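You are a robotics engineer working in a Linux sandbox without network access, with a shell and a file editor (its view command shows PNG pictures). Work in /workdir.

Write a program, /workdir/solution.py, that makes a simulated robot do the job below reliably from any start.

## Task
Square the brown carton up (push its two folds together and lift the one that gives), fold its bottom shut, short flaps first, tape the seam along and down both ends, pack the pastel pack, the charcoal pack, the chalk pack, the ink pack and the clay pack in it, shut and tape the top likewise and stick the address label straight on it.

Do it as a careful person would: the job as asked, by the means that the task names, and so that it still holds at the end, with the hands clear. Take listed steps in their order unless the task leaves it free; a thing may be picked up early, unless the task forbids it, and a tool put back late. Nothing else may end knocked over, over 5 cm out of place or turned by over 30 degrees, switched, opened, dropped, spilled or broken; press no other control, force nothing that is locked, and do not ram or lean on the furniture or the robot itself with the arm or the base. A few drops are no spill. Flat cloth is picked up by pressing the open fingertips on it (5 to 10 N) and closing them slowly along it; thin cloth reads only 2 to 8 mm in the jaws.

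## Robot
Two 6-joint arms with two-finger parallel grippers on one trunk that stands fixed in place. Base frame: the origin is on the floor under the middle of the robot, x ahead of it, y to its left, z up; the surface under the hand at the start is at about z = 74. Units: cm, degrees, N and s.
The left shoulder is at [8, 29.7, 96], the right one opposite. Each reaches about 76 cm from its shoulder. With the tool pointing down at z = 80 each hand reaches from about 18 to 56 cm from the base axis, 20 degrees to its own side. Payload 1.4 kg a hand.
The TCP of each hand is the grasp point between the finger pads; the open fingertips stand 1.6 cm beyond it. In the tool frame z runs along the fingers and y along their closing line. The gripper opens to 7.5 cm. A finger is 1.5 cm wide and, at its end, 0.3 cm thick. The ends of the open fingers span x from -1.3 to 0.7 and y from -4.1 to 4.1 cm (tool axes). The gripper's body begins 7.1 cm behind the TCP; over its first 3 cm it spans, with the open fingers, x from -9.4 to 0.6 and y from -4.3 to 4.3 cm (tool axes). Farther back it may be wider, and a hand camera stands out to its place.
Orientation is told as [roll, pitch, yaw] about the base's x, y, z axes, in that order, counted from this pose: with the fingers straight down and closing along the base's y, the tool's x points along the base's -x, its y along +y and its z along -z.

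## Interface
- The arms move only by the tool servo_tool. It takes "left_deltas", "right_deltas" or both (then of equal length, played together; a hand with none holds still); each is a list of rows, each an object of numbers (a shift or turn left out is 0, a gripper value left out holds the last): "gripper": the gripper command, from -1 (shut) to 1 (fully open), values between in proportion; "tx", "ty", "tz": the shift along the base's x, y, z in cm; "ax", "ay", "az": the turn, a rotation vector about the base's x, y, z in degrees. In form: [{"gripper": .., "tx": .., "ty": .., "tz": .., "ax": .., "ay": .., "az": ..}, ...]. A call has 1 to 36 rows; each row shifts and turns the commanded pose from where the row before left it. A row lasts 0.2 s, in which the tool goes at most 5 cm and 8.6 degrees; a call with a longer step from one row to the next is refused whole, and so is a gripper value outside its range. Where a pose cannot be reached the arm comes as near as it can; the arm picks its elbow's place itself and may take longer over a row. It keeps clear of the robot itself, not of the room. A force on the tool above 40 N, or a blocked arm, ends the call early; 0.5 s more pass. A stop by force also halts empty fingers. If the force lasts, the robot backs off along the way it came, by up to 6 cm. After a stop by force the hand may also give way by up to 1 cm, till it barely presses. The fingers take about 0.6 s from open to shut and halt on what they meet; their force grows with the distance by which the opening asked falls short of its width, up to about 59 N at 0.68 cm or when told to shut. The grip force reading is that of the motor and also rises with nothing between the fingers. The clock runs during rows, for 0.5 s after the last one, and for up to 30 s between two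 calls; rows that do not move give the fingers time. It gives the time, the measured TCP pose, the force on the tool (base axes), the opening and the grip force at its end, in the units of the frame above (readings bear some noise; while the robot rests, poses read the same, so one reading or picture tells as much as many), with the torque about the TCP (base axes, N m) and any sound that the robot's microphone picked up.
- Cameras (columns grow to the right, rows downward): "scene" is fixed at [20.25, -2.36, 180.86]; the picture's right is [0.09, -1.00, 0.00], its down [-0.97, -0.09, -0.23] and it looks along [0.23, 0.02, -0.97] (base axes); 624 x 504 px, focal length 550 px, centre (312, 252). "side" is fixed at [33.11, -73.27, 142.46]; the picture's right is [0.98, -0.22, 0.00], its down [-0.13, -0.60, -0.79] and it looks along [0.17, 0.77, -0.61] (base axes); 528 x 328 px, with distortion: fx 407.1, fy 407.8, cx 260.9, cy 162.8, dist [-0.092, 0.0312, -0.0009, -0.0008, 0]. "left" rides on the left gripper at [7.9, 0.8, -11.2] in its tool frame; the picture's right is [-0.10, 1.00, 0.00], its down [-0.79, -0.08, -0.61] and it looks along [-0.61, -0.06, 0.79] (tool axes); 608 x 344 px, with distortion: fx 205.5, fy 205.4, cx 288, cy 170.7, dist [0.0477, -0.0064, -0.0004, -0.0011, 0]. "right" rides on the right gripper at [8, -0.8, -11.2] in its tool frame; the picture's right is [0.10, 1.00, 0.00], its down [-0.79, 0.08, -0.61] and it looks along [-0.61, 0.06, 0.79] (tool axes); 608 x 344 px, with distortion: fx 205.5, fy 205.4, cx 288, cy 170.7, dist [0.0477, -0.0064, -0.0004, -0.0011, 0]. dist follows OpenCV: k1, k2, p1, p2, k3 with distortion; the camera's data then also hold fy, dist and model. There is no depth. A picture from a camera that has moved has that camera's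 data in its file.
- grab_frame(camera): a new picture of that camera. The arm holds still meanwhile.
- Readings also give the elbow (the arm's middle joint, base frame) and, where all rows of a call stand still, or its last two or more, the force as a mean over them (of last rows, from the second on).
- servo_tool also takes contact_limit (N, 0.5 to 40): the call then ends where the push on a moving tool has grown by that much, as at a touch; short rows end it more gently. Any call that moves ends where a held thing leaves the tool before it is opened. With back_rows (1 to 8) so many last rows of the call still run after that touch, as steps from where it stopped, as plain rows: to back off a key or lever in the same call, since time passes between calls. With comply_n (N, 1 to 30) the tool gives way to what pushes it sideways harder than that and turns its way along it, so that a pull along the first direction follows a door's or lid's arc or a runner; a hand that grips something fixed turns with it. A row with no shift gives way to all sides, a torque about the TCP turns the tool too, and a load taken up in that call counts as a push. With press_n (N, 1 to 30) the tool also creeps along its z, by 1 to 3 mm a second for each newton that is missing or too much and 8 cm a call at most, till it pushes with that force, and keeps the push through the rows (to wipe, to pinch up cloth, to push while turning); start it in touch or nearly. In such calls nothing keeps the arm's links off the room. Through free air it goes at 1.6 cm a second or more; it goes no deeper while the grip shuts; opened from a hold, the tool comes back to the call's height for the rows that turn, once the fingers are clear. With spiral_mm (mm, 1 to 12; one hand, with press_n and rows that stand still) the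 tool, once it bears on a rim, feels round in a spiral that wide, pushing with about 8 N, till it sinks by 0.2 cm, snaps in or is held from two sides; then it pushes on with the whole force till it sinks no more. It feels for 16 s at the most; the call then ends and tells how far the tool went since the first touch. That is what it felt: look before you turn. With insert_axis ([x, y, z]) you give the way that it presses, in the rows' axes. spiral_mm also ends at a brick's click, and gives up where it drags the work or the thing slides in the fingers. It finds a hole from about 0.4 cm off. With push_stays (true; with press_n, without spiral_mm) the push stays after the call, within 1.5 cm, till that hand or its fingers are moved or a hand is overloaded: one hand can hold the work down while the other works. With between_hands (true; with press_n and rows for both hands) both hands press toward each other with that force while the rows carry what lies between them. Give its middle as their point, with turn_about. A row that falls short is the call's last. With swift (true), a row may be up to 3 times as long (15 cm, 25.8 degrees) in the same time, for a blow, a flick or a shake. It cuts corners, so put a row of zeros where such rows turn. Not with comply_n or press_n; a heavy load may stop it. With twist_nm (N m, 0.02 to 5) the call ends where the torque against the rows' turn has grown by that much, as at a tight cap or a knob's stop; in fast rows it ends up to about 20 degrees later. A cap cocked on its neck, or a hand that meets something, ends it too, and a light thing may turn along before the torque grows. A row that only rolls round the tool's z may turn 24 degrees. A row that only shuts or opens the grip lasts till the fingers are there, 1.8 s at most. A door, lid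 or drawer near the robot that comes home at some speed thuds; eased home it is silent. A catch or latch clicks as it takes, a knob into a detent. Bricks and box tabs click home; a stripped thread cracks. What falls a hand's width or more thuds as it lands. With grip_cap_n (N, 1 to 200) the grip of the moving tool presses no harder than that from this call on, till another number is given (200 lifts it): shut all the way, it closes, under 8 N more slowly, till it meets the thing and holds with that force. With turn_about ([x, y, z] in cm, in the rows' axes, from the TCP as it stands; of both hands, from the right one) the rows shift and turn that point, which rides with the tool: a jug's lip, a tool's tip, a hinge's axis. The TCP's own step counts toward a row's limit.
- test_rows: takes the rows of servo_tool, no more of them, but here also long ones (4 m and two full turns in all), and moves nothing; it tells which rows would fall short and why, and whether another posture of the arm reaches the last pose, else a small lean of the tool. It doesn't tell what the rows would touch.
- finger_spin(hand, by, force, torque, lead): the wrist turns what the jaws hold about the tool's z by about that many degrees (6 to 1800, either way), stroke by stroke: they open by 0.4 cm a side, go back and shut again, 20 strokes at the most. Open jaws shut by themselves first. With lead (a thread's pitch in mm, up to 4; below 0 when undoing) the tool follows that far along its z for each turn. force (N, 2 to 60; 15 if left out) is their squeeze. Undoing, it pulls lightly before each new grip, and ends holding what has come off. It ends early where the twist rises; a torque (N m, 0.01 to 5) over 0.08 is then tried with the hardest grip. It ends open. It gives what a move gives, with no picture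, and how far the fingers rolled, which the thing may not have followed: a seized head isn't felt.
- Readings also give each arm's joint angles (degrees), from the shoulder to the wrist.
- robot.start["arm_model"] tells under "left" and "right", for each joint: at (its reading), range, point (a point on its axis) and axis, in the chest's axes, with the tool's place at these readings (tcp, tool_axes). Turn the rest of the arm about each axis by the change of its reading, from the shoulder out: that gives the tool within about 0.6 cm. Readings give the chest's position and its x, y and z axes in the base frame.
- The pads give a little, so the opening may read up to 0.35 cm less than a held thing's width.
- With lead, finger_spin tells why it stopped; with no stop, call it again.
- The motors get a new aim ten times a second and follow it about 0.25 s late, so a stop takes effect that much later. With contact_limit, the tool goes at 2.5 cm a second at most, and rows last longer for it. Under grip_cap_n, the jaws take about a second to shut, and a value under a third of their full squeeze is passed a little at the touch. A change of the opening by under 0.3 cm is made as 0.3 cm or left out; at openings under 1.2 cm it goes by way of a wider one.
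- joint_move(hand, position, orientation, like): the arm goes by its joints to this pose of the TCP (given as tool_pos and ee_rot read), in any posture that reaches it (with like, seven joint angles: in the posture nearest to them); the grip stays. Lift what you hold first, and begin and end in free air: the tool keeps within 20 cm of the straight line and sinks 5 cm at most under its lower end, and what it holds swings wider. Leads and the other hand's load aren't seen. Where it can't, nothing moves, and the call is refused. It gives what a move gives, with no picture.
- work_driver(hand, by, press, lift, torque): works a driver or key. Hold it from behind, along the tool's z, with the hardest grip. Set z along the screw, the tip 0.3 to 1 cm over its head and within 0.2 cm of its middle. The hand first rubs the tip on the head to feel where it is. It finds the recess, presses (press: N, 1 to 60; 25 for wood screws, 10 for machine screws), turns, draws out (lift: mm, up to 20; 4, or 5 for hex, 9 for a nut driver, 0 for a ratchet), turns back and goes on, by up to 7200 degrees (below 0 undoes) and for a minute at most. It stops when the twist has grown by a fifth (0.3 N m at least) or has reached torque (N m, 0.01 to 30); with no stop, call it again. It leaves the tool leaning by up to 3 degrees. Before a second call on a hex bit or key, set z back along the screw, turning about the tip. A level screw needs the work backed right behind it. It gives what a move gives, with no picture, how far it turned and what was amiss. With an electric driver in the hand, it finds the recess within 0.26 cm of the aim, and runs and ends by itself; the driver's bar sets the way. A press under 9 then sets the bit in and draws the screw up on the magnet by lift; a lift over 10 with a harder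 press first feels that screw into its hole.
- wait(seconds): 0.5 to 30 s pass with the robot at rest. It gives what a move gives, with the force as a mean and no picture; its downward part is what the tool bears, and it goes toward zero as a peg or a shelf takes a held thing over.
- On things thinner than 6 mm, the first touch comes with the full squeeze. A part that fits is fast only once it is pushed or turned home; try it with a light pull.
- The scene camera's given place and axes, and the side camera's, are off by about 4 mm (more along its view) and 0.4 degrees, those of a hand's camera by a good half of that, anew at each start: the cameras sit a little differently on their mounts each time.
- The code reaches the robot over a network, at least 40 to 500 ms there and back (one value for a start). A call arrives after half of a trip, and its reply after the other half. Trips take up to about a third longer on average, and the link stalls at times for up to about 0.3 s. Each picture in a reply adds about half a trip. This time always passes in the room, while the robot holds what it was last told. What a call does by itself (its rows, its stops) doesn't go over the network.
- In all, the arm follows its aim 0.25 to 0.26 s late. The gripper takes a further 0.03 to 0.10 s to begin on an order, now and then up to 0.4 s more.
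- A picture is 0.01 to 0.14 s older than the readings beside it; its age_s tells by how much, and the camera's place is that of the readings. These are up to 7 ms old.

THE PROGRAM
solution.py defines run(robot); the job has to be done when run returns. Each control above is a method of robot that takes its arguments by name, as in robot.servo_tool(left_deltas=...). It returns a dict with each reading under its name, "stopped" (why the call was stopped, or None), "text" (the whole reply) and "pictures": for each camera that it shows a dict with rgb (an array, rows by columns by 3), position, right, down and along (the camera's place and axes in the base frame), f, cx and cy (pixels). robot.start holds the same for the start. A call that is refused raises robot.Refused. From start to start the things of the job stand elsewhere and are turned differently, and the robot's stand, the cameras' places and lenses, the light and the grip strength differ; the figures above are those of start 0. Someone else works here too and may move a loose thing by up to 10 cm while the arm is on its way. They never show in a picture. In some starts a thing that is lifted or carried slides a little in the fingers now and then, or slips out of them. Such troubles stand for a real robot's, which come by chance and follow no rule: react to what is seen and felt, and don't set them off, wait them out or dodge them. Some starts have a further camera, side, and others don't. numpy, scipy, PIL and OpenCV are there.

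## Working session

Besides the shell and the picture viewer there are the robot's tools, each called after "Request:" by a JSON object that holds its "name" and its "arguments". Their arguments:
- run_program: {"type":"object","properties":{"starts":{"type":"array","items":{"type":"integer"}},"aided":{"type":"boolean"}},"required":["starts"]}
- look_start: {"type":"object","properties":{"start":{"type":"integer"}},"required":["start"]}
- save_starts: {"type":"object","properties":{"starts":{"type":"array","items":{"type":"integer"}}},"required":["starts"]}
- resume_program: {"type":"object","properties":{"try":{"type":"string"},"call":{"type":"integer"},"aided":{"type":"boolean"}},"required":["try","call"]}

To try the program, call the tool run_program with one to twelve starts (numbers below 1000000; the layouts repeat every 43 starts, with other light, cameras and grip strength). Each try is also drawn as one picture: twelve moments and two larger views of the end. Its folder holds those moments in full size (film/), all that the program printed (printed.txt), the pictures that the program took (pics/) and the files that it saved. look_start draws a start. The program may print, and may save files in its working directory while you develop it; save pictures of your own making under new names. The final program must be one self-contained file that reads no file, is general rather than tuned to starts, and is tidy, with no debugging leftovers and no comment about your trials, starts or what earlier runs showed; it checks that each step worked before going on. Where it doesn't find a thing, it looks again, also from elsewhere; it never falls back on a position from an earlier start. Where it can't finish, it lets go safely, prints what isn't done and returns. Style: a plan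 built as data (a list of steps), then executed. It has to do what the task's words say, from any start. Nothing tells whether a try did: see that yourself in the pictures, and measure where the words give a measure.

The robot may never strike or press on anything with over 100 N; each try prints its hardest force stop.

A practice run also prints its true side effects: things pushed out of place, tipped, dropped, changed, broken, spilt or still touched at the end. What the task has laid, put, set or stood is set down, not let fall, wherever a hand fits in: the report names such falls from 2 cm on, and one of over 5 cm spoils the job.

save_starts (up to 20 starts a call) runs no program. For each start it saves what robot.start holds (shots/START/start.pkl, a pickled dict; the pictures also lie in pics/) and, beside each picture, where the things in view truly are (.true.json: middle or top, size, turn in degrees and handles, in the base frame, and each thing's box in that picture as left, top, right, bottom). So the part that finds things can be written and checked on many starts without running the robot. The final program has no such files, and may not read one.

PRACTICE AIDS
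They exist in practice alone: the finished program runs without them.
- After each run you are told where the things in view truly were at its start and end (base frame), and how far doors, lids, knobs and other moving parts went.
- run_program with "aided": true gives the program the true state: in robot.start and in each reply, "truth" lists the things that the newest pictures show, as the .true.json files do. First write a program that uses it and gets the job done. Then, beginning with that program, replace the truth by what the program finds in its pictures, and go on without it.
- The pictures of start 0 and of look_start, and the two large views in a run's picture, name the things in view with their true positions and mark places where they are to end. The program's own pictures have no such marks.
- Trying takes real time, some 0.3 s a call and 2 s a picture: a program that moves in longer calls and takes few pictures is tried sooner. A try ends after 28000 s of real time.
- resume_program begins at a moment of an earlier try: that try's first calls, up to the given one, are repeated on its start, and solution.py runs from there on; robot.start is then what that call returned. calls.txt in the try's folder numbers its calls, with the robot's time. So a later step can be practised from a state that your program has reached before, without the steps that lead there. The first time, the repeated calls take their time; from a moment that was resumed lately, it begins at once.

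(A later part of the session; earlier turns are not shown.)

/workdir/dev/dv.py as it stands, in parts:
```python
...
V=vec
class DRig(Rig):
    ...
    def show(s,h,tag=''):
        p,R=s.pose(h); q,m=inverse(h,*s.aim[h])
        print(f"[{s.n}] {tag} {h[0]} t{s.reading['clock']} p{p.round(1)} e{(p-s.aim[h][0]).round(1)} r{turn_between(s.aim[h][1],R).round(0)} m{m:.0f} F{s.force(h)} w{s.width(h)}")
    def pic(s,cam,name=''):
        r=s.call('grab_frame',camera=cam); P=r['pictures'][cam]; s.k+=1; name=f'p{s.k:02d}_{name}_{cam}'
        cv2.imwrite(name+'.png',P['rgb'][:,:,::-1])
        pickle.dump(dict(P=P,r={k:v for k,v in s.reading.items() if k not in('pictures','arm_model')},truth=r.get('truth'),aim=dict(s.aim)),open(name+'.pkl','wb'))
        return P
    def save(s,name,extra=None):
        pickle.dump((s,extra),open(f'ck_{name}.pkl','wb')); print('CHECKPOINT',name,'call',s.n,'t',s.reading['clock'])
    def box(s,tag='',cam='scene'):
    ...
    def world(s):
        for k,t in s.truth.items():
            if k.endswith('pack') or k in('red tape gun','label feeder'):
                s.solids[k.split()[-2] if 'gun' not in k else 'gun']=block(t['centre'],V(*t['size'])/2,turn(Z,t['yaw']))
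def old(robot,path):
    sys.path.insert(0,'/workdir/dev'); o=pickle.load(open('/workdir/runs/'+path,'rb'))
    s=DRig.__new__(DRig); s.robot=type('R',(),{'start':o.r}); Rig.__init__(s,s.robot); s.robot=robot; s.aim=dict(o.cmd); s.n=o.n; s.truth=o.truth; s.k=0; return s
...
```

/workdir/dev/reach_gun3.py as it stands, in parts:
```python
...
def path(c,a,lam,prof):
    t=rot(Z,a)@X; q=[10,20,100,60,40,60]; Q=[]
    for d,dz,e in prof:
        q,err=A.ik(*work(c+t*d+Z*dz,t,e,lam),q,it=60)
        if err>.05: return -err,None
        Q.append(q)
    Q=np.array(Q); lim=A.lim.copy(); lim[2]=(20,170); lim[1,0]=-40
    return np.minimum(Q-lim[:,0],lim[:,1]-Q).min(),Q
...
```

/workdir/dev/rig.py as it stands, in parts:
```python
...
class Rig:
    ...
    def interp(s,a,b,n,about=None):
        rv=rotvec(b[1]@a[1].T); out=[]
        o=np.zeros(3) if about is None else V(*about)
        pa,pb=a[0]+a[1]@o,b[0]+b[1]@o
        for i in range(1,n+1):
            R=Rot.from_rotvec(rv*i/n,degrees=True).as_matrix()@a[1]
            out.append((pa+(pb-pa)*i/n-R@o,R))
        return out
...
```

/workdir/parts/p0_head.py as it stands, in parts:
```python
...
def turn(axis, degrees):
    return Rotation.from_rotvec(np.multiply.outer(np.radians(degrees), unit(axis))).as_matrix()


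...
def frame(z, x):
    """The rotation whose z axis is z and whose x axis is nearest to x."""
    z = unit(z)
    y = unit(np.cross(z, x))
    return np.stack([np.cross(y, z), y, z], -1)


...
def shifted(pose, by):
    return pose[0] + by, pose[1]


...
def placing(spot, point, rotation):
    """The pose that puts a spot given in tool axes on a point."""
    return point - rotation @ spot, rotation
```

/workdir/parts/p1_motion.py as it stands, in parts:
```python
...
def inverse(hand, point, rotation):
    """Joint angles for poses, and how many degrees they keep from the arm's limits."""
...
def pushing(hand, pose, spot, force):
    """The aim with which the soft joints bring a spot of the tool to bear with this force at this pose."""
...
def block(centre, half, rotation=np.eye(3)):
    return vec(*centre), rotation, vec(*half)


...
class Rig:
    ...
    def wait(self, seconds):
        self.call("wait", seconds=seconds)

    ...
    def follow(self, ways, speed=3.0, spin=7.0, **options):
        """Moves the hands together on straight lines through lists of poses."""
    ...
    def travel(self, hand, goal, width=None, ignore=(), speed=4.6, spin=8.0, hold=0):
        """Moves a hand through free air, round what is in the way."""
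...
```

```bash
cd /workdir && ls && cat parts/p0_head.py && cat parts/p1_motion.py
```

```text
dev
mont.py
parts
pics
runs
shots
solution.py
st.py
start0
v
"""Squares up, tapes, packs, shuts and labels the brown carton.

Lengths are in cm, angles in degrees and forces in N, in the robot's base frame.
A pose is a pair (point, rotation matrix).
"""
import cv2
import numpy as np
from scipy.optimize import least_squares, minimize
from scipy.spatial.transform import Rotation

X, Y, Z = np.eye(3)
DOWN = np.diag([-1.0, 1.0, -1.0])
SIDE = {"left": 1, "right": -1}
TABLE = 74.0


class Failed(Exception):
    """A step did not work."""


def vec(*values):
    return np.array(values, float)


def norm(v):
    return np.linalg.norm(v, axis=-1)


def unit(v):
    return v / norm(v)[..., None]


def sin(degrees):
    return np.sin(np.radians(degrees))


def cos(degrees):
    return np.cos(np.radians(degrees))


def heading(v):
    return np.degrees(np.arctan2(v[..., 1], v[..., 0]))


def wrap(degrees, period=360):
    return (degrees + period / 2) % period - period / 2


def turn(axis, degrees):
    return Rotation.from_rotvec(np.multiply.outer(np.radians(degrees), unit(axis))).as_matrix()


def turn_between(a, b):
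    return Rotation.from_matrix(b @ a.T).as_rotvec(degrees=True)


def frame(z, x):
    """The rotation whose z axis is z and whose x axis is nearest to x."""
    z = unit(z)
    y = unit(np.cross(z, x))
    return np.stack([np.cross(y, z), y, z], -1)


def at_height(point, z):
    return vec(point[0], point[1], z)


def shifted(pose, by):
    return pose[0] + by, pose[1]


def backed(pose, by):
    """The pose drawn back along its fingers."""
    return pose[0] - by * pose[1][:, 2], pose[1]


def placing(spot, point, rotation):
    """The pose that puts a spot given in tool axes on a point."""
    return point - rotation @ spot, rotation


# ---------------------------------------------------------------- the arms

UPPER_ARM, FOREARM, WRIST, HAND, HAND_OFFSET, ELBOW_KINK = 26.4, 25.22, 7.4, 16.63, 4.4, 13.76
JOINT_LOW, JOINT_HIGH = vec(-148, -88, 22, -88, 2, -118), vec(173, 118, 175, 88, 178, 118)
JOINT_STIFFNESS = vec(80, 80, 80, 10, 10, 10) * 100
OPEN = 7.5


def arm_base(hand):
    return vec(6, 30 * SIDE[hand], 96)


def forward(hand, q):
    """Tool point, tool axes and the chain shoulder, elbow, wrist, hand for joint angles (..., 6)."""
    s = SIDE[hand]
    q1, q2, q3, q4, q5, q6 = (q[..., i, None] for i in range(6))
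    out = cos(q1) * X - s * sin(q1) * Y
    side = np.cross(Z, out)
    shoulder = arm_base(hand) + 2 * out
    elbow = shoulder + UPPER_ARM * (sin(q2) * out + cos(q2) * Z)
    wrist = elbow + FOREARM * (sin(q2 + q3 - ELBOW_KINK) * out + cos(q2 + q3 - ELBOW_KINK) * Z)
    link = sin(q2 + q3 + q4) * out + cos(q2 + q3 + q4) * Z
    root = wrist + WRIST * link
    z = sin(q5) * link - s * cos(q5) * side
    across = sin(q5) * side + s * cos(q5) * link
    y = cos(q6) * across - s * sin(q6) * np.cross(z, across)
    x = np.cross(y, z)
    return root + HAND * z + HAND_OFFSET * x, np.stack([x, y, z], -1), (shoulder, elbow, wrist, root)


def inverse(hand, point, rotation):
    """Joint angles for poses, and how many degrees they keep from the arm's limits."""
    s = SIDE[hand]
    x, y, z = (rotation[..., i] for i in range(3))
    d = point - HAND * z - HAND_OFFSET * x - arm_base(hand)
    out = unit(d * (1, 1, 0))
    side = np.cross(Z, out)
    swing = np.degrees(np.arcsin(np.clip((z * side).sum(-1), -1, 1)))
    pitch = np.degrees(np.arctan2(-z[..., 2], (z * out).sum(-1)))
    link = cos(pitch)[..., None] * out - sin(pitch)[..., None] * Z
    u, v = (d * out).sum(-1) - 2 - WRIST * cos(pitch), d[..., 2] + WRIST * sin(pitch)
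    span = np.hypot(u, v)
    bend = np.degrees(np.arccos(np.clip((span ** 2 - UPPER_ARM ** 2 - FOREARM ** 2) / (2 * UPPER_ARM * FOREARM), -1, 1)))
    q2 = np.degrees(np.arctan2(u, v) - np.arctan2(FOREARM * sin(bend), UPPER_ARM + FOREARM * cos(bend)))
    q3 = bend + ELBOW_KINK
    across = cos(swing)[..., None] * side - sin(swing)[..., None] * link
    roll = np.degrees(np.arctan2((np.cross(across, y) * z).sum(-1), (across * y).sum(-1)))
    q = np.stack([-s * heading(d), q2, q3, pitch - q2 - q3 + 90, 90 + s * swing, -s * roll], -1)
    beyond = np.maximum(span - UPPER_ARM - FOREARM, 0)
    return q, np.minimum(q - JOINT_LOW, JOINT_HIGH - q).min(-1) - 10 * beyond


def pushing(hand, pose, spot, force):
    """The aim with which the soft joints bring a spot of the tool to bear with this force at this pose."""
    q = inverse(hand, *pose)[0]
    point, rotation, _ = forward(hand, q + np.vstack([np.zeros(6), 0.01 * np.eye(6)]))
    spots = point + rotation @ spot
    torque = (spots[1:] - spots[0]) @ force / np.radians(0.01)
    return forward(hand, np.clip(q + np.degrees(torque / JOINT_STIFFNESS), JOINT_LOW + 1, JOINT_HIGH - 1))[:2]


def hand_balls(width):
    """Balls (x, y, z, radius) in tool axes that fill the gripper and its camera."""
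    finger = [(-0.3, 0.2, 1.0, 0.6), (-0.6, 0.3, -0.8, 1.0), (-2.2, 0.3, -1.0, 0.7), (-0.8, 0.7, -3.2, 1.3),
              (-3.8, 0.5, -3.4, 1.2), (-1.0, 0.9, -5.8, 1.5), (-4.0, 0.8, -5.8, 1.5), (-6.6, 0.6, -6.0, 1.3)]
    balls = [(x, s * (y + width / 2), z, r) for x, y, z, r in finger for s in (-1, 1)]
    balls += [(x, y, -8.8, 1.8) for x in (-1.2, -4.4, -7.6) for y in (-3, 0, 3)]
    balls += [(-4.4, 0, -12.5, 3.3), (1.5, 0, -12, 1.0), (4.5, 0, -12, 1.0), (8.5, 0, -12.2, 2.0)]
    return np.array(balls)


def arm_balls(hand, q, balls):
    """Centres (..., n, 3) and radii (n) of the balls of a whole arm."""
    point, rotation, (shoulder, elbow, wrist, root) = forward(hand, q)
    links = [elbow + f * (wrist - elbow) for f in (0, 0.25, 0.5, 0.75, 1)] + [root, (shoulder + elbow) / 2]
    tool = point[..., None, :] + balls[:, :3] @ np.swapaxes(rotation, -1, -2)
    return np.concatenate([np.stack(links, -2), tool], -2), np.r_[5, 4, 3.6, 3.6, 4, 4, 4.5, balls[:, 3]]


def block(centre, half, rotation=np.eye(3)):
    return vec(*centre), rotation, vec(*half)


def block_distance(solid, points):
    centre, rotation, half = solid
    d = np.abs((points - centre) @ rotation) - half
    return norm(np.maximum(d, 0)) + np.minimum(d.max(-1), 0)


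def between(a, b, count):
    spin = turn_between(a[1], b[1])
    return [(a[0] + f * (b[0] - a[0]), Rotation.from_rotvec(f * spin, degrees=True).as_matrix() @ a[1])
            for f in np.arange(1, count + 1) / count]


class Rig:
    """Moves the arms, and knows what they must keep clear of."""

    def __init__(self, robot):
        self.robot, self.reading = robot, robot.start
        self.aim = {hand: self.pose(hand) for hand in SIDE}
        self.load = {hand: np.zeros((0, 4)) for hand in SIDE}
        self.solids = {"table": block((80, 0, TABLE - 5), (70, 120, 5)), "mount": block((-5, 0, 86), (20, 45, 3)),
                       "mast": block((-4, 0, 130), (3, 3, 45))}
        self.random = np.random.default_rng(0)

    def pose(self, hand):
        rotation = Rotation.from_euler("xyz", self.reading[hand + "_ee_rot"], degrees=True).as_matrix()
        return vec(*self.reading[hand + "_tool_pos"]), rotation @ DOWN

    def spot(self, hand, spot):
        point, rotation = self.pose(hand)
        return point + rotation @ spot

    def width(self, hand):
        return self.reading[hand + "_width"]

    def force(self, hand):
        return vec(*self.reading[hand + "_force"])

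    def call(self, control, **arguments):
        reply = getattr(self.robot, control)(**arguments)
        if "left_tool_pos" in reply:
            self.reading = reply
        return reply

    def wait(self, seconds):
        self.call("wait", seconds=seconds)

    def play(self, paths, widths=None, hold=0, **options):
        """Runs the hands through lists of poses, a row each. Tells why they stopped, if they did."""
        count = max(len(path) for path in paths.values()) + hold
        paths = {hand: path + path[-1:] * (count - len(path)) for hand, path in paths.items()}
        for first in range(0, count, 36):
            deltas = {}
            for hand, path in paths.items():
                rows = deltas[hand + "_deltas"] = []
                for pose in path[first:first + 36]:
                    step = np.r_[pose[0] - self.aim[hand][0], turn_between(self.aim[hand][1], pose[1])]
                    rows.append(dict(zip(("tx", "ty", "tz", "ax", "ay", "az"), step.round(4).tolist())))
                    self.aim[hand] = pose
                if first == 0 and hand in (widths or {}):
                    rows[0]["gripper"] = float(np.clip(2 * widths[hand] / OPEN - 1, -1, 1))
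            reply = self.call("servo_tool", **deltas, **options)
            stop = reply["stopped"] or ("out of reach" if "out of reach" in reply["text"] else None)
            if stop:
                self.aim.update({hand: self.pose(hand) for hand in paths})
                return stop
        return None

    def follow(self, ways, speed=3.0, spin=7.0, **options):
        """Moves the hands together on straight lines through lists of poses."""
        paths = {hand: [self.aim[hand]] for hand in ways}
        for goals in zip(*ways.values()):
            count = 1
            for hand, goal in zip(ways, goals):
                last = paths[hand][-1]
                joints = np.abs(inverse(hand, *goal)[0] - inverse(hand, *last)[0]).max()
                count = max(count, norm(goal[0] - last[0]) / speed, norm(turn_between(last[1], goal[1])) / spin, joints / 9)
            for hand, goal in zip(ways, goals):
                paths[hand] += between(paths[hand][-1], goal, int(np.ceil(count - 1e-6)))
        return self.play({hand: path[1:] for hand, path in paths.items()}, **options)

    def line(self, hand, *poses, width=None, **options):
        return self.follow({hand: poses}, widths=None if width is None else {hand: width}, **options)

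    def shift(self, hand, by, **options):
        return self.line(hand, shifted(self.aim[hand], by), **options)

    def grip(self, hand, width, **options):
        return self.line(hand, self.aim[hand], width=width, hold=3, **options)

    def settle(self, hand, point, within=0.2, tries=2):
        """Takes out what friction and load leave between the tool and a point."""
        for _ in range(tries):
            error = point - self.pose(hand)[0]
            if norm(error) > within:
                self.shift(hand, error, hold=1)

    def clearance(self, hand, q, width=None, ignore=(), other=True):
        """The least gap between an arm, with its load, and the solids and the other arm."""
        balls = np.vstack([hand_balls(self.width(hand) if width is None else width), self.load[hand]])
        centres, radii = arm_balls(hand, q, balls)
        gaps = [(block_distance(solid, centres) - radii).min(-1) for name, solid in self.solids.items()
                if not name.startswith(ignore)]
        if other:
            far = "right" if hand == "left" else "left"
            balls = np.vstack([hand_balls(self.width(far)), self.load[far]])
            others, sizes = arm_balls(far, inverse(far, *self.pose(far))[0], balls)
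            squares = (centres ** 2).sum(-1)[..., None] + (others ** 2).sum(-1) - 2 * centres @ others.T
            gaps.append((np.sqrt(np.maximum(squares, 0)) - radii[:, None] - sizes).min((-1, -2)) - 1)
        return np.min(gaps, 0)

    def route(self, hand, goal, width, ignore):
        """Joint angles through which an arm gets to a pose with room to spare."""
        (start, _), (end, margin) = inverse(hand, *self.aim[hand]), inverse(hand, *goal)
        if margin < 0:
            raise Failed(f"the {hand} arm cannot reach {goal[0].round()}")
        ends = self.clearance(hand, np.array([start, end]), width, ignore)
        f = np.linspace(0, 1, 25)
        wanted = np.minimum(3, np.minimum(ends[0] - 0.3 + 8 * f, ends[1] - 0.3 + 8 * (1 - f)))
        mix = np.array([np.interp(f, (0, 1 / 3, 2 / 3, 1), row) for row in np.eye(4)]).T
        best, cost, spread = start + np.linspace(0, 1, 4)[:, None] * (end - start), np.inf, 0
        for spread in (0, 15, 25, 25, 15, 30, 10, 20, 10, 30, 10, 5):
            ways = best + np.zeros((60 if spread else 1, 1, 1))
            ways[:, 1:3] += spread * self.random.normal(size=(len(ways), 1, 6)) * (0.7, 1, 1, 1, 1, 0.5)
            ways[:, 1:3] += spread * self.random.normal(size=(len(ways), 2, 6)) * 0.4
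            ways[:, 1:3] = np.clip(ways[:, 1:3], JOINT_LOW + (5, 60, 8, 2, 8, 0), JOINT_HIGH - (5, 5, 4, 2, 8, 0))
            lack = np.maximum(wanted - self.clearance(hand, mix @ ways, width, ignore), 0).max(-1)
            costs = 400 * lack + np.abs(np.diff(ways, axis=1)).max(-1).sum(-1)
            if costs.min() < cost:
                best, cost, short = ways[costs.argmin()], costs.min(), lack[costs.argmin()]
            if short < 0.2:
                break
        if short > 2:
            raise Failed(f"the {hand} arm finds no free way to {goal[0].round()}")
        return best

    def travel(self, hand, goal, width=None, ignore=(), speed=4.6, spin=8.0, hold=0):
        """Moves a hand through free air, round what is in the way."""
        way = self.route(hand, goal, None if width is None else max(width, self.width(hand)), ignore)
        f = np.linspace(0, 3, 241)
        q = np.array([np.interp(f, range(4), joint) for joint in way.T]).T
        points, rotations, _ = forward(hand, q)
        spins = Rotation.from_matrix(rotations[1:] @ np.swapaxes(rotations[:-1], 1, 2)).magnitude()
        rows = np.max([norm(np.diff(points, axis=0)) / speed, np.degrees(spins) / spin, np.abs(np.diff(q, axis=0)).max(1) / 10], 0)
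        rows = np.r_[0, np.cumsum(rows * np.interp(f[1:], (0, 0.3, 2.6, 3), (1.6, 1, 1, 1.8)) + 1e-6)]
        marks = np.interp(np.linspace(0, rows[-1], int(rows[-1]) + 2)[1:], rows, f)
        points, rotations, _ = forward(hand, np.array([np.interp(marks, range(4), joint) for joint in way.T]).T)
        stop = self.play({hand: list(zip(points, rotations))}, None if width is None else {hand: width}, hold)
        if stop:
            raise Failed(f"the {hand} arm was stopped on its way: {stop}")
```

```bash
cd /workdir && cat dev/dv.py && cat dev/stage_c.py && cat solution.py && cat dev/stage_b3.py
```

```text
"""dev layer: loads the parts into one namespace, adds logging, truth and checkpoints"""
import glob, pickle, os, sys, time
for _f in sorted(glob.glob('/workdir/parts/p*.py')): exec(compile(open(_f).read(),_f,'exec'),globals())
np.set_printoptions(precision=2,suppress=True,linewidth=220)
V=vec
class DRig(Rig):
    def __init__(s,robot,n=0):
        Rig.__init__(s,robot); s.n=n; s.truth={}; s.k=0; s.note(robot.start); s.log=[]
    def __getstate__(s): return {k:v for k,v in s.__dict__.items() if k!='robot'}
    def note(s,r):
        for t in r.get('truth') or []: s.truth[t['name']]=t
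    def call(s,control,**kw):
        s.n+=1; r=Rig.call(s,control,**kw); s.note(r)
        if control=='servo_tool' and 'out of reach' in r['text']: print('   !! [%d]'%s.n,[l[:200] for l in r['text'].split('\n') if 'out of reach' in l])
        elif r.get('stopped') and 'contact_limit' not in kw: print('   !! [%d]'%s.n,r['stopped'][:110])
        return r
    def show(s,h,tag=''):
        p,R=s.pose(h); q,m=inverse(h,*s.aim[h])
        print(f"[{s.n}] {tag} {h[0]} t{s.reading['clock']} p{p.round(1)} e{(p-s.aim[h][0]).round(1)} r{turn_between(s.aim[h][1],R).round(0)} m{m:.0f} F{s.force(h)} w{s.width(h)}")
    def pic(s,cam,name=''):
        r=s.call('grab_frame',camera=cam); P=r['pictures'][cam]; s.k+=1; name=f'p{s.k:02d}_{name}_{cam}'
        cv2.imwrite(name+'.png',P['rgb'][:,:,::-1])
        pickle.dump(dict(P=P,r={k:v for k,v in s.reading.items() if k not in('pictures','arm_model')},truth=r.get('truth'),aim=dict(s.aim)),open(name+'.pkl','wb'))
        return P
    def save(s,name,extra=None):
        pickle.dump((s,extra),open(f'ck_{name}.pkl','wb')); print('CHECKPOINT',name,'call',s.n,'t',s.reading['clock'])
    def box(s,tag='',cam='scene'):
        r=s.call('grab_frame',camera=cam); T={t['name']:t for t in r['truth']}
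        W={k:V(*T[n]['centre']) for k,n in (('f','brown carton'),('b','brown carton back wall'),('l','brown carton left wall'),('r','brown carton right wall')) if n in T}
        ax=[T[n]['axis'] for n in T if n.endswith('wall')]
        fl=' '.join('%s%s%d'%(k[13],k.split()[3][0],round(t['now'])) for k,t in sorted(T.items()) if k.endswith('flap') and abs(t['now'])>1.5)
        c=(W['f']+W['b'])/2 if 'f' in W and 'b' in W else (W['l']+W['r'])/2 if 'l' in W and 'r' in W else None
        yaw=T['brown carton']['yaw']%180 if 'brown carton' in T else None
        if tag is not None: print(tag,'c',None if c is None else c.round(1),'yaw',yaw,'axis',ax[:1],'shear',s.truth['brown carton left wall']['now'],fl,'F',s.force('left').round(),s.force('right').round())
        return c,yaw
    def world(s):
        for k,t in s.truth.items():
            if k.endswith('pack') or k in('red tape gun','label feeder'):
                s.solids[k.split()[-2] if 'gun' not in k else 'gun']=block(t['centre'],V(*t['size'])/2,turn(Z,t['yaw']))
def old(robot,path):
    sys.path.insert(0,'/workdir/dev'); o=pickle.load(open('/workdir/runs/'+path,'rb'))
    s=DRig.__new__(DRig); s.robot=type('R',(),{'start':o.r}); Rig.__init__(s,s.robot); s.robot=robot; s.aim=dict(o.cmd); s.n=o.n; s.truth=o.truth; s.k=0; return s
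def resume(robot,path):
    s,extra=pickle.load(open('/workdir/runs/'+path,'rb')); s.robot=robot; s.k=0; return s,extra
from stage_b3 import *
SD={'left':1,'right':-1}
def arc(hinge,inward,th,r):
    t=np.radians(th); return hinge+r*(np.cos(t)*Z+np.sin(t)*inward), np.cos(t)*inward-np.sin(t)*Z
def short_pose(g,h,c,yaw,zh,th,F=0,out=0,r=5.2,pitch=10):
    a=rot(Z,yaw)@X*SD[h]; p,nn=arc(V(*c[:2],zh)+a*11,-a,th,r); p=p-nn*(0.35+out)
    lean=np.radians(np.interp(th,[0,60,135],[50,38,25]))
    R=rot(rot(Z,yaw)@X,-pitch)@frame(-a*np.sin(lean)-Z*np.cos(lean),x=a)@rot(Z,0 if h=="left" else 8)
    o=V(np.interp(th,[30,80],[-1.0,0.4]),0,1.6)
    return g.push(h,p-R@o,R,nn*F,at=p)
def short(g,c,yaw,zh,hold=10):
    both=lambda *a,**k: [short_pose(g,h,c,yaw,zh,*a,**k) for h in SD]
    g.go2(*[(p+Z*5,R) for p,R in both(0,0,4)],gl=-0.2,gr=-0.2)
    g.go2(*both(0,0,1.5),hold=1); boxinfo(g,'pre')
    for th in (25,50,75,100,120,138):
        g.go2(*both(th,2.5 if th<130 else 4),v=1.5,w=5); boxinfo(g,th); print('     ',g.r['left_force'],g.r['right_force'])
    g.wait(hold); boxinfo(g,'held')
    g.go2(*both(100),v=1.5); g.go2(*both(70,r=4),v=1.5,hold=2); boxinfo(g,'back')
    g.go2(*[(p+Z*3,R) for p,R in both(0,0,4)],v=2); return boxinfo(g,'free')
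import sys; sys.path.insert(0,'/workdir/dev')
from stage_c import *
def run(robot):
    g=resume(robot,'037_start39/ck_up.pkl'); g.verbose=False
    try:
        short(g,V(39,-1.3,86.6),106,91.3)
        g.save('short')
    finally: g.done()
from rig import *
def boxinfo(g,tag='',cam='scene'):
    r=g.call('grab_frame',camera=cam); T={t['name']:t for t in r['truth']}
    W={k:V(*T[n]['centre']) for k,n in (('f','brown carton'),('b','brown carton back wall'),('l','brown carton left wall'),('r','brown carton right wall')) if n in T}
    ax=[T[n]['axis'] for n in T if n.endswith('wall')]
    fl={k[13]+k.split()[3][0]:round(t['now']) for k,t in sorted(T.items()) if k.endswith('flap') and abs(t['now'])>1.5}
    c=(W['f']+W['b'])/2 if 'f' in W and 'b' in W else (W['l']+W['r'])/2 if 'l' in W and 'r' in W else None
    yaw=None
    if 'f' in W and 'b' in W: d=W['f']-W['b']; yaw=np.degrees(np.arctan2(d[1],d[0]))-90
    elif 'brown carton' in T: yaw=T['brown carton']['yaw']
    print(tag,'c',None if c is None else np.round(c,1),'yaw',None if yaw is None else round(yaw),'axis',ax[:1],'shear',g.truth['brown carton left wall']['now'],fl,g.r['stopped'] or '')
    return c,yaw
def pinch(c,yaw,k,lead,depth=5,ang=32,off=0.5):
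    Rb=rot(Z,yaw)@rot(Y,k); Rf=Rb@rot(Y,lead); R=Rf@rot(Z,-ang)@frame(X,x=Y)
    return c+Rb@V(-4.7,off,11)-Rf@X*(7.5-depth)-R[:,2]*1.6,R
def flex(k): return 2.35*(11*np.sin(np.radians(k))-4.7*np.cos(np.radians(k)))
def stand(g,c,yaw,c2,yaw2,h='left'):
    def P(depth,lead,dz=0):
        p,R=pinch(c,yaw,0,0,depth); n=rot(Z,yaw)@Y; tip=p+R[:,2]*1.6; R=rot(n,lead)@R
        return tip-R[:,2]*1.6+Z*dz,R
    g.go(h,*P(-3,22,2),g=1,hold=1); g.show(h,'pre')
    g.go(h,*P(5,14,0.5),v=1.5,hold=1); g.show(h,'in'); boxinfo(g,'in')
    g.go(h,g=-1,hold=3); g.show(h,'shut'); boxinfo(g,'shut')
    path=[]; cur=V(0,yaw,*c,14)
    for k,a,f in ((16,max(yaw,0),0),(45,28,.6),(60,52,1),(72,72,1),(88,yaw2,1)):
        t=np.radians(k); nxt=V(k,a,*(c[:2]+(c2[:2]-c[:2])*f),77+12.5*np.sin(t)+11.2*np.cos(t),max(flex(k),6))
        n=int(np.ceil(np.abs(nxt-cur)[:2].max()/4)); path=[]
        for i in range(1,n+1):
            w=cur+(nxt-cur)*i/n; path.append(pinch(w[2:5],w[1],w[0],w[5]))
        g.play({h:path}); cur=nxt; boxinfo(g,(k,a))
    g.go(h,*pinch(V(*c2[:2],86.6),yaw2,90,8),v=1,w=3,hold=1); g.show(h,'down'); boxinfo(g,'down')
    g.go(h,*pinch(V(*c2[:2],86.4),yaw2,90,0),v=1,w=3,hold=1); g.show(h,'level'); boxinfo(g,'level')
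    g.go(h,g=0,hold=3); g.go(h,*pinch(V(*c2[:2],86.4),yaw2,90,0,-3),v=2,hold=1); return boxinfo(g,'open')
```

```bash
cd /workdir && cat > dev/s_c.py <<'EOF'
from dv import *
def arc(hinge,inward,th,r):
    return hinge+r*(cos(th)*Z+sin(th)*inward), cos(th)*inward-sin(th)*Z
def short_pose(h,c,yaw,zh,th,F=0,out=0,r=5.2,pitch=10):
    a=turn(Z,yaw)@X*SIDE[h]; p,nn=arc(V(*c[:2],zh)+a*11,-a,th,r); p=p-nn*(0.35+out)
    lean=np.interp(th,[0,60,135],[50,38,25])
    R=turn(turn(Z,yaw)@X,-pitch)@frame(-a*sin(lean)-Z*cos(lean),a)
    o=V(np.interp(th,[30,80],[-1.0,0.4]),0,1.6)
    return pushing(h,placing(o,p,R),o,nn*F)
def short(g,c,yaw,zh,hold=10):
    g.solids['carton']=block((c[0],c[1],86.5),(11.3,7.8,12.5),turn(Z,yaw))
    both=lambda *a,**k: {h:[short_pose(h,c,yaw,zh,*a,**k)] for h in SIDE}
    for h in SIDE: g.travel(h,short_pose(h,c,yaw,zh,0,0,3),width=3,hold=1); g.show(h,'pre')
    g.follow(both(0,0,1.5),hold=1); g.box('pre')
    for th in (25,50,75,100,120,138):
        g.follow(both(th,2.5 if th<130 else 4),speed=1.5,spin=5); g.box(th); g.show('left'); g.show('right')
    g.wait(hold); g.box('held'); g.pic('scene','held')
    g.follow(both(100),speed=1.5); g.follow(both(70,r=4),speed=1.5,hold=2); g.box('back')
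    g.follow({h:[shifted(p[0],Z*3)] for h,p in both(0,0,4).items()},speed=2); return g.box('free')
EOF
cat > solution.py <<'EOF'
import sys; sys.path.insert(0,'/workdir/dev')
from s_c import *
def run(robot):
    g=old(robot,'037_start39/ck_up.pkl'); g.world()
    c,yaw=g.box('start')
    short(g,V(39,-1.3,86.6),106,91.3)
    g.wait(5); g.box('later')
    g.save('short')
EOF
cat > /tmp/t.py <<'EOF'
import sys; sys.path.insert(0,'/workdir/dev')
from s_c import *
for h in SIDE:
    for th,out in ((0,3),(0,1.5),(25,0),(50,0),(75,0),(100,0),(138,0)):
        p,R=short_pose(h,V(39,-1.3,86.6),106,91.3,th,0,out); q,m=inverse(h,p,R); print(h,th,p,q,m.round())
EOF
python3 /tmp/t.py
```

```text
left 0 [34.49 14.28 96.76] [ 16.35 -15.19 130.58  26.07  54.03 -49.37] 44.0
left 0 [34.9  12.84 96.76] [ 19.23 -13.52 129.65  23.77  55.85 -46.65] 45.0
left 25 [35.91  9.21 96.58] [ 27.77  -6.7  122.59  24.42  64.81 -41.16] 52.0
left 50 [36.47  6.93 95.84] [ 32.99  -0.65 116.62  26.85  71.25 -38.3 ] 58.0
left 75 [36.89  5.15 94.42] [ 36.74   5.27 112.01  28.46  76.23 -36.19] 60.0
left 100 [37.    4.68 92.29] [ 38.59   9.67 110.5   28.84  79.76 -35.35] 59.0
left 138 [36.64  5.9  89.26] [ 39.18  13.21 111.74  28.97  83.56 -35.55] 59.0
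right 0 [ 43.43 -16.9   96.76] [   4.38   25.33   82.69   76.04   39.39 -108.21] 10.0
right 0 [ 43.01 -15.46  96.76] [   6.62   23.89   84.73   72.72   39.29 -104.69] 13.0
right 25 [ 41.95 -11.85  96.58] [ 14.27  19.51  89.58  62.63  44.73 -92.41] 25.0
right 50 [41.22 -9.62 95.84] [ 19.99  17.85  92.19  56.73  50.8  -84.92] 31.0
right 75 [40.63 -7.89 94.42] [ 24.8   17.76  94.55  51.81  56.58 -79.6 ] 36.0
right 100 [40.47 -7.43 92.29] [ 27.43  18.77  97.21  47.63  61.55 -77.18] 40.0
right 138 [40.82 -8.66 89.26] [ 28.21  20.56 100.83  43.37  67.68 -76.99] 41.0
```

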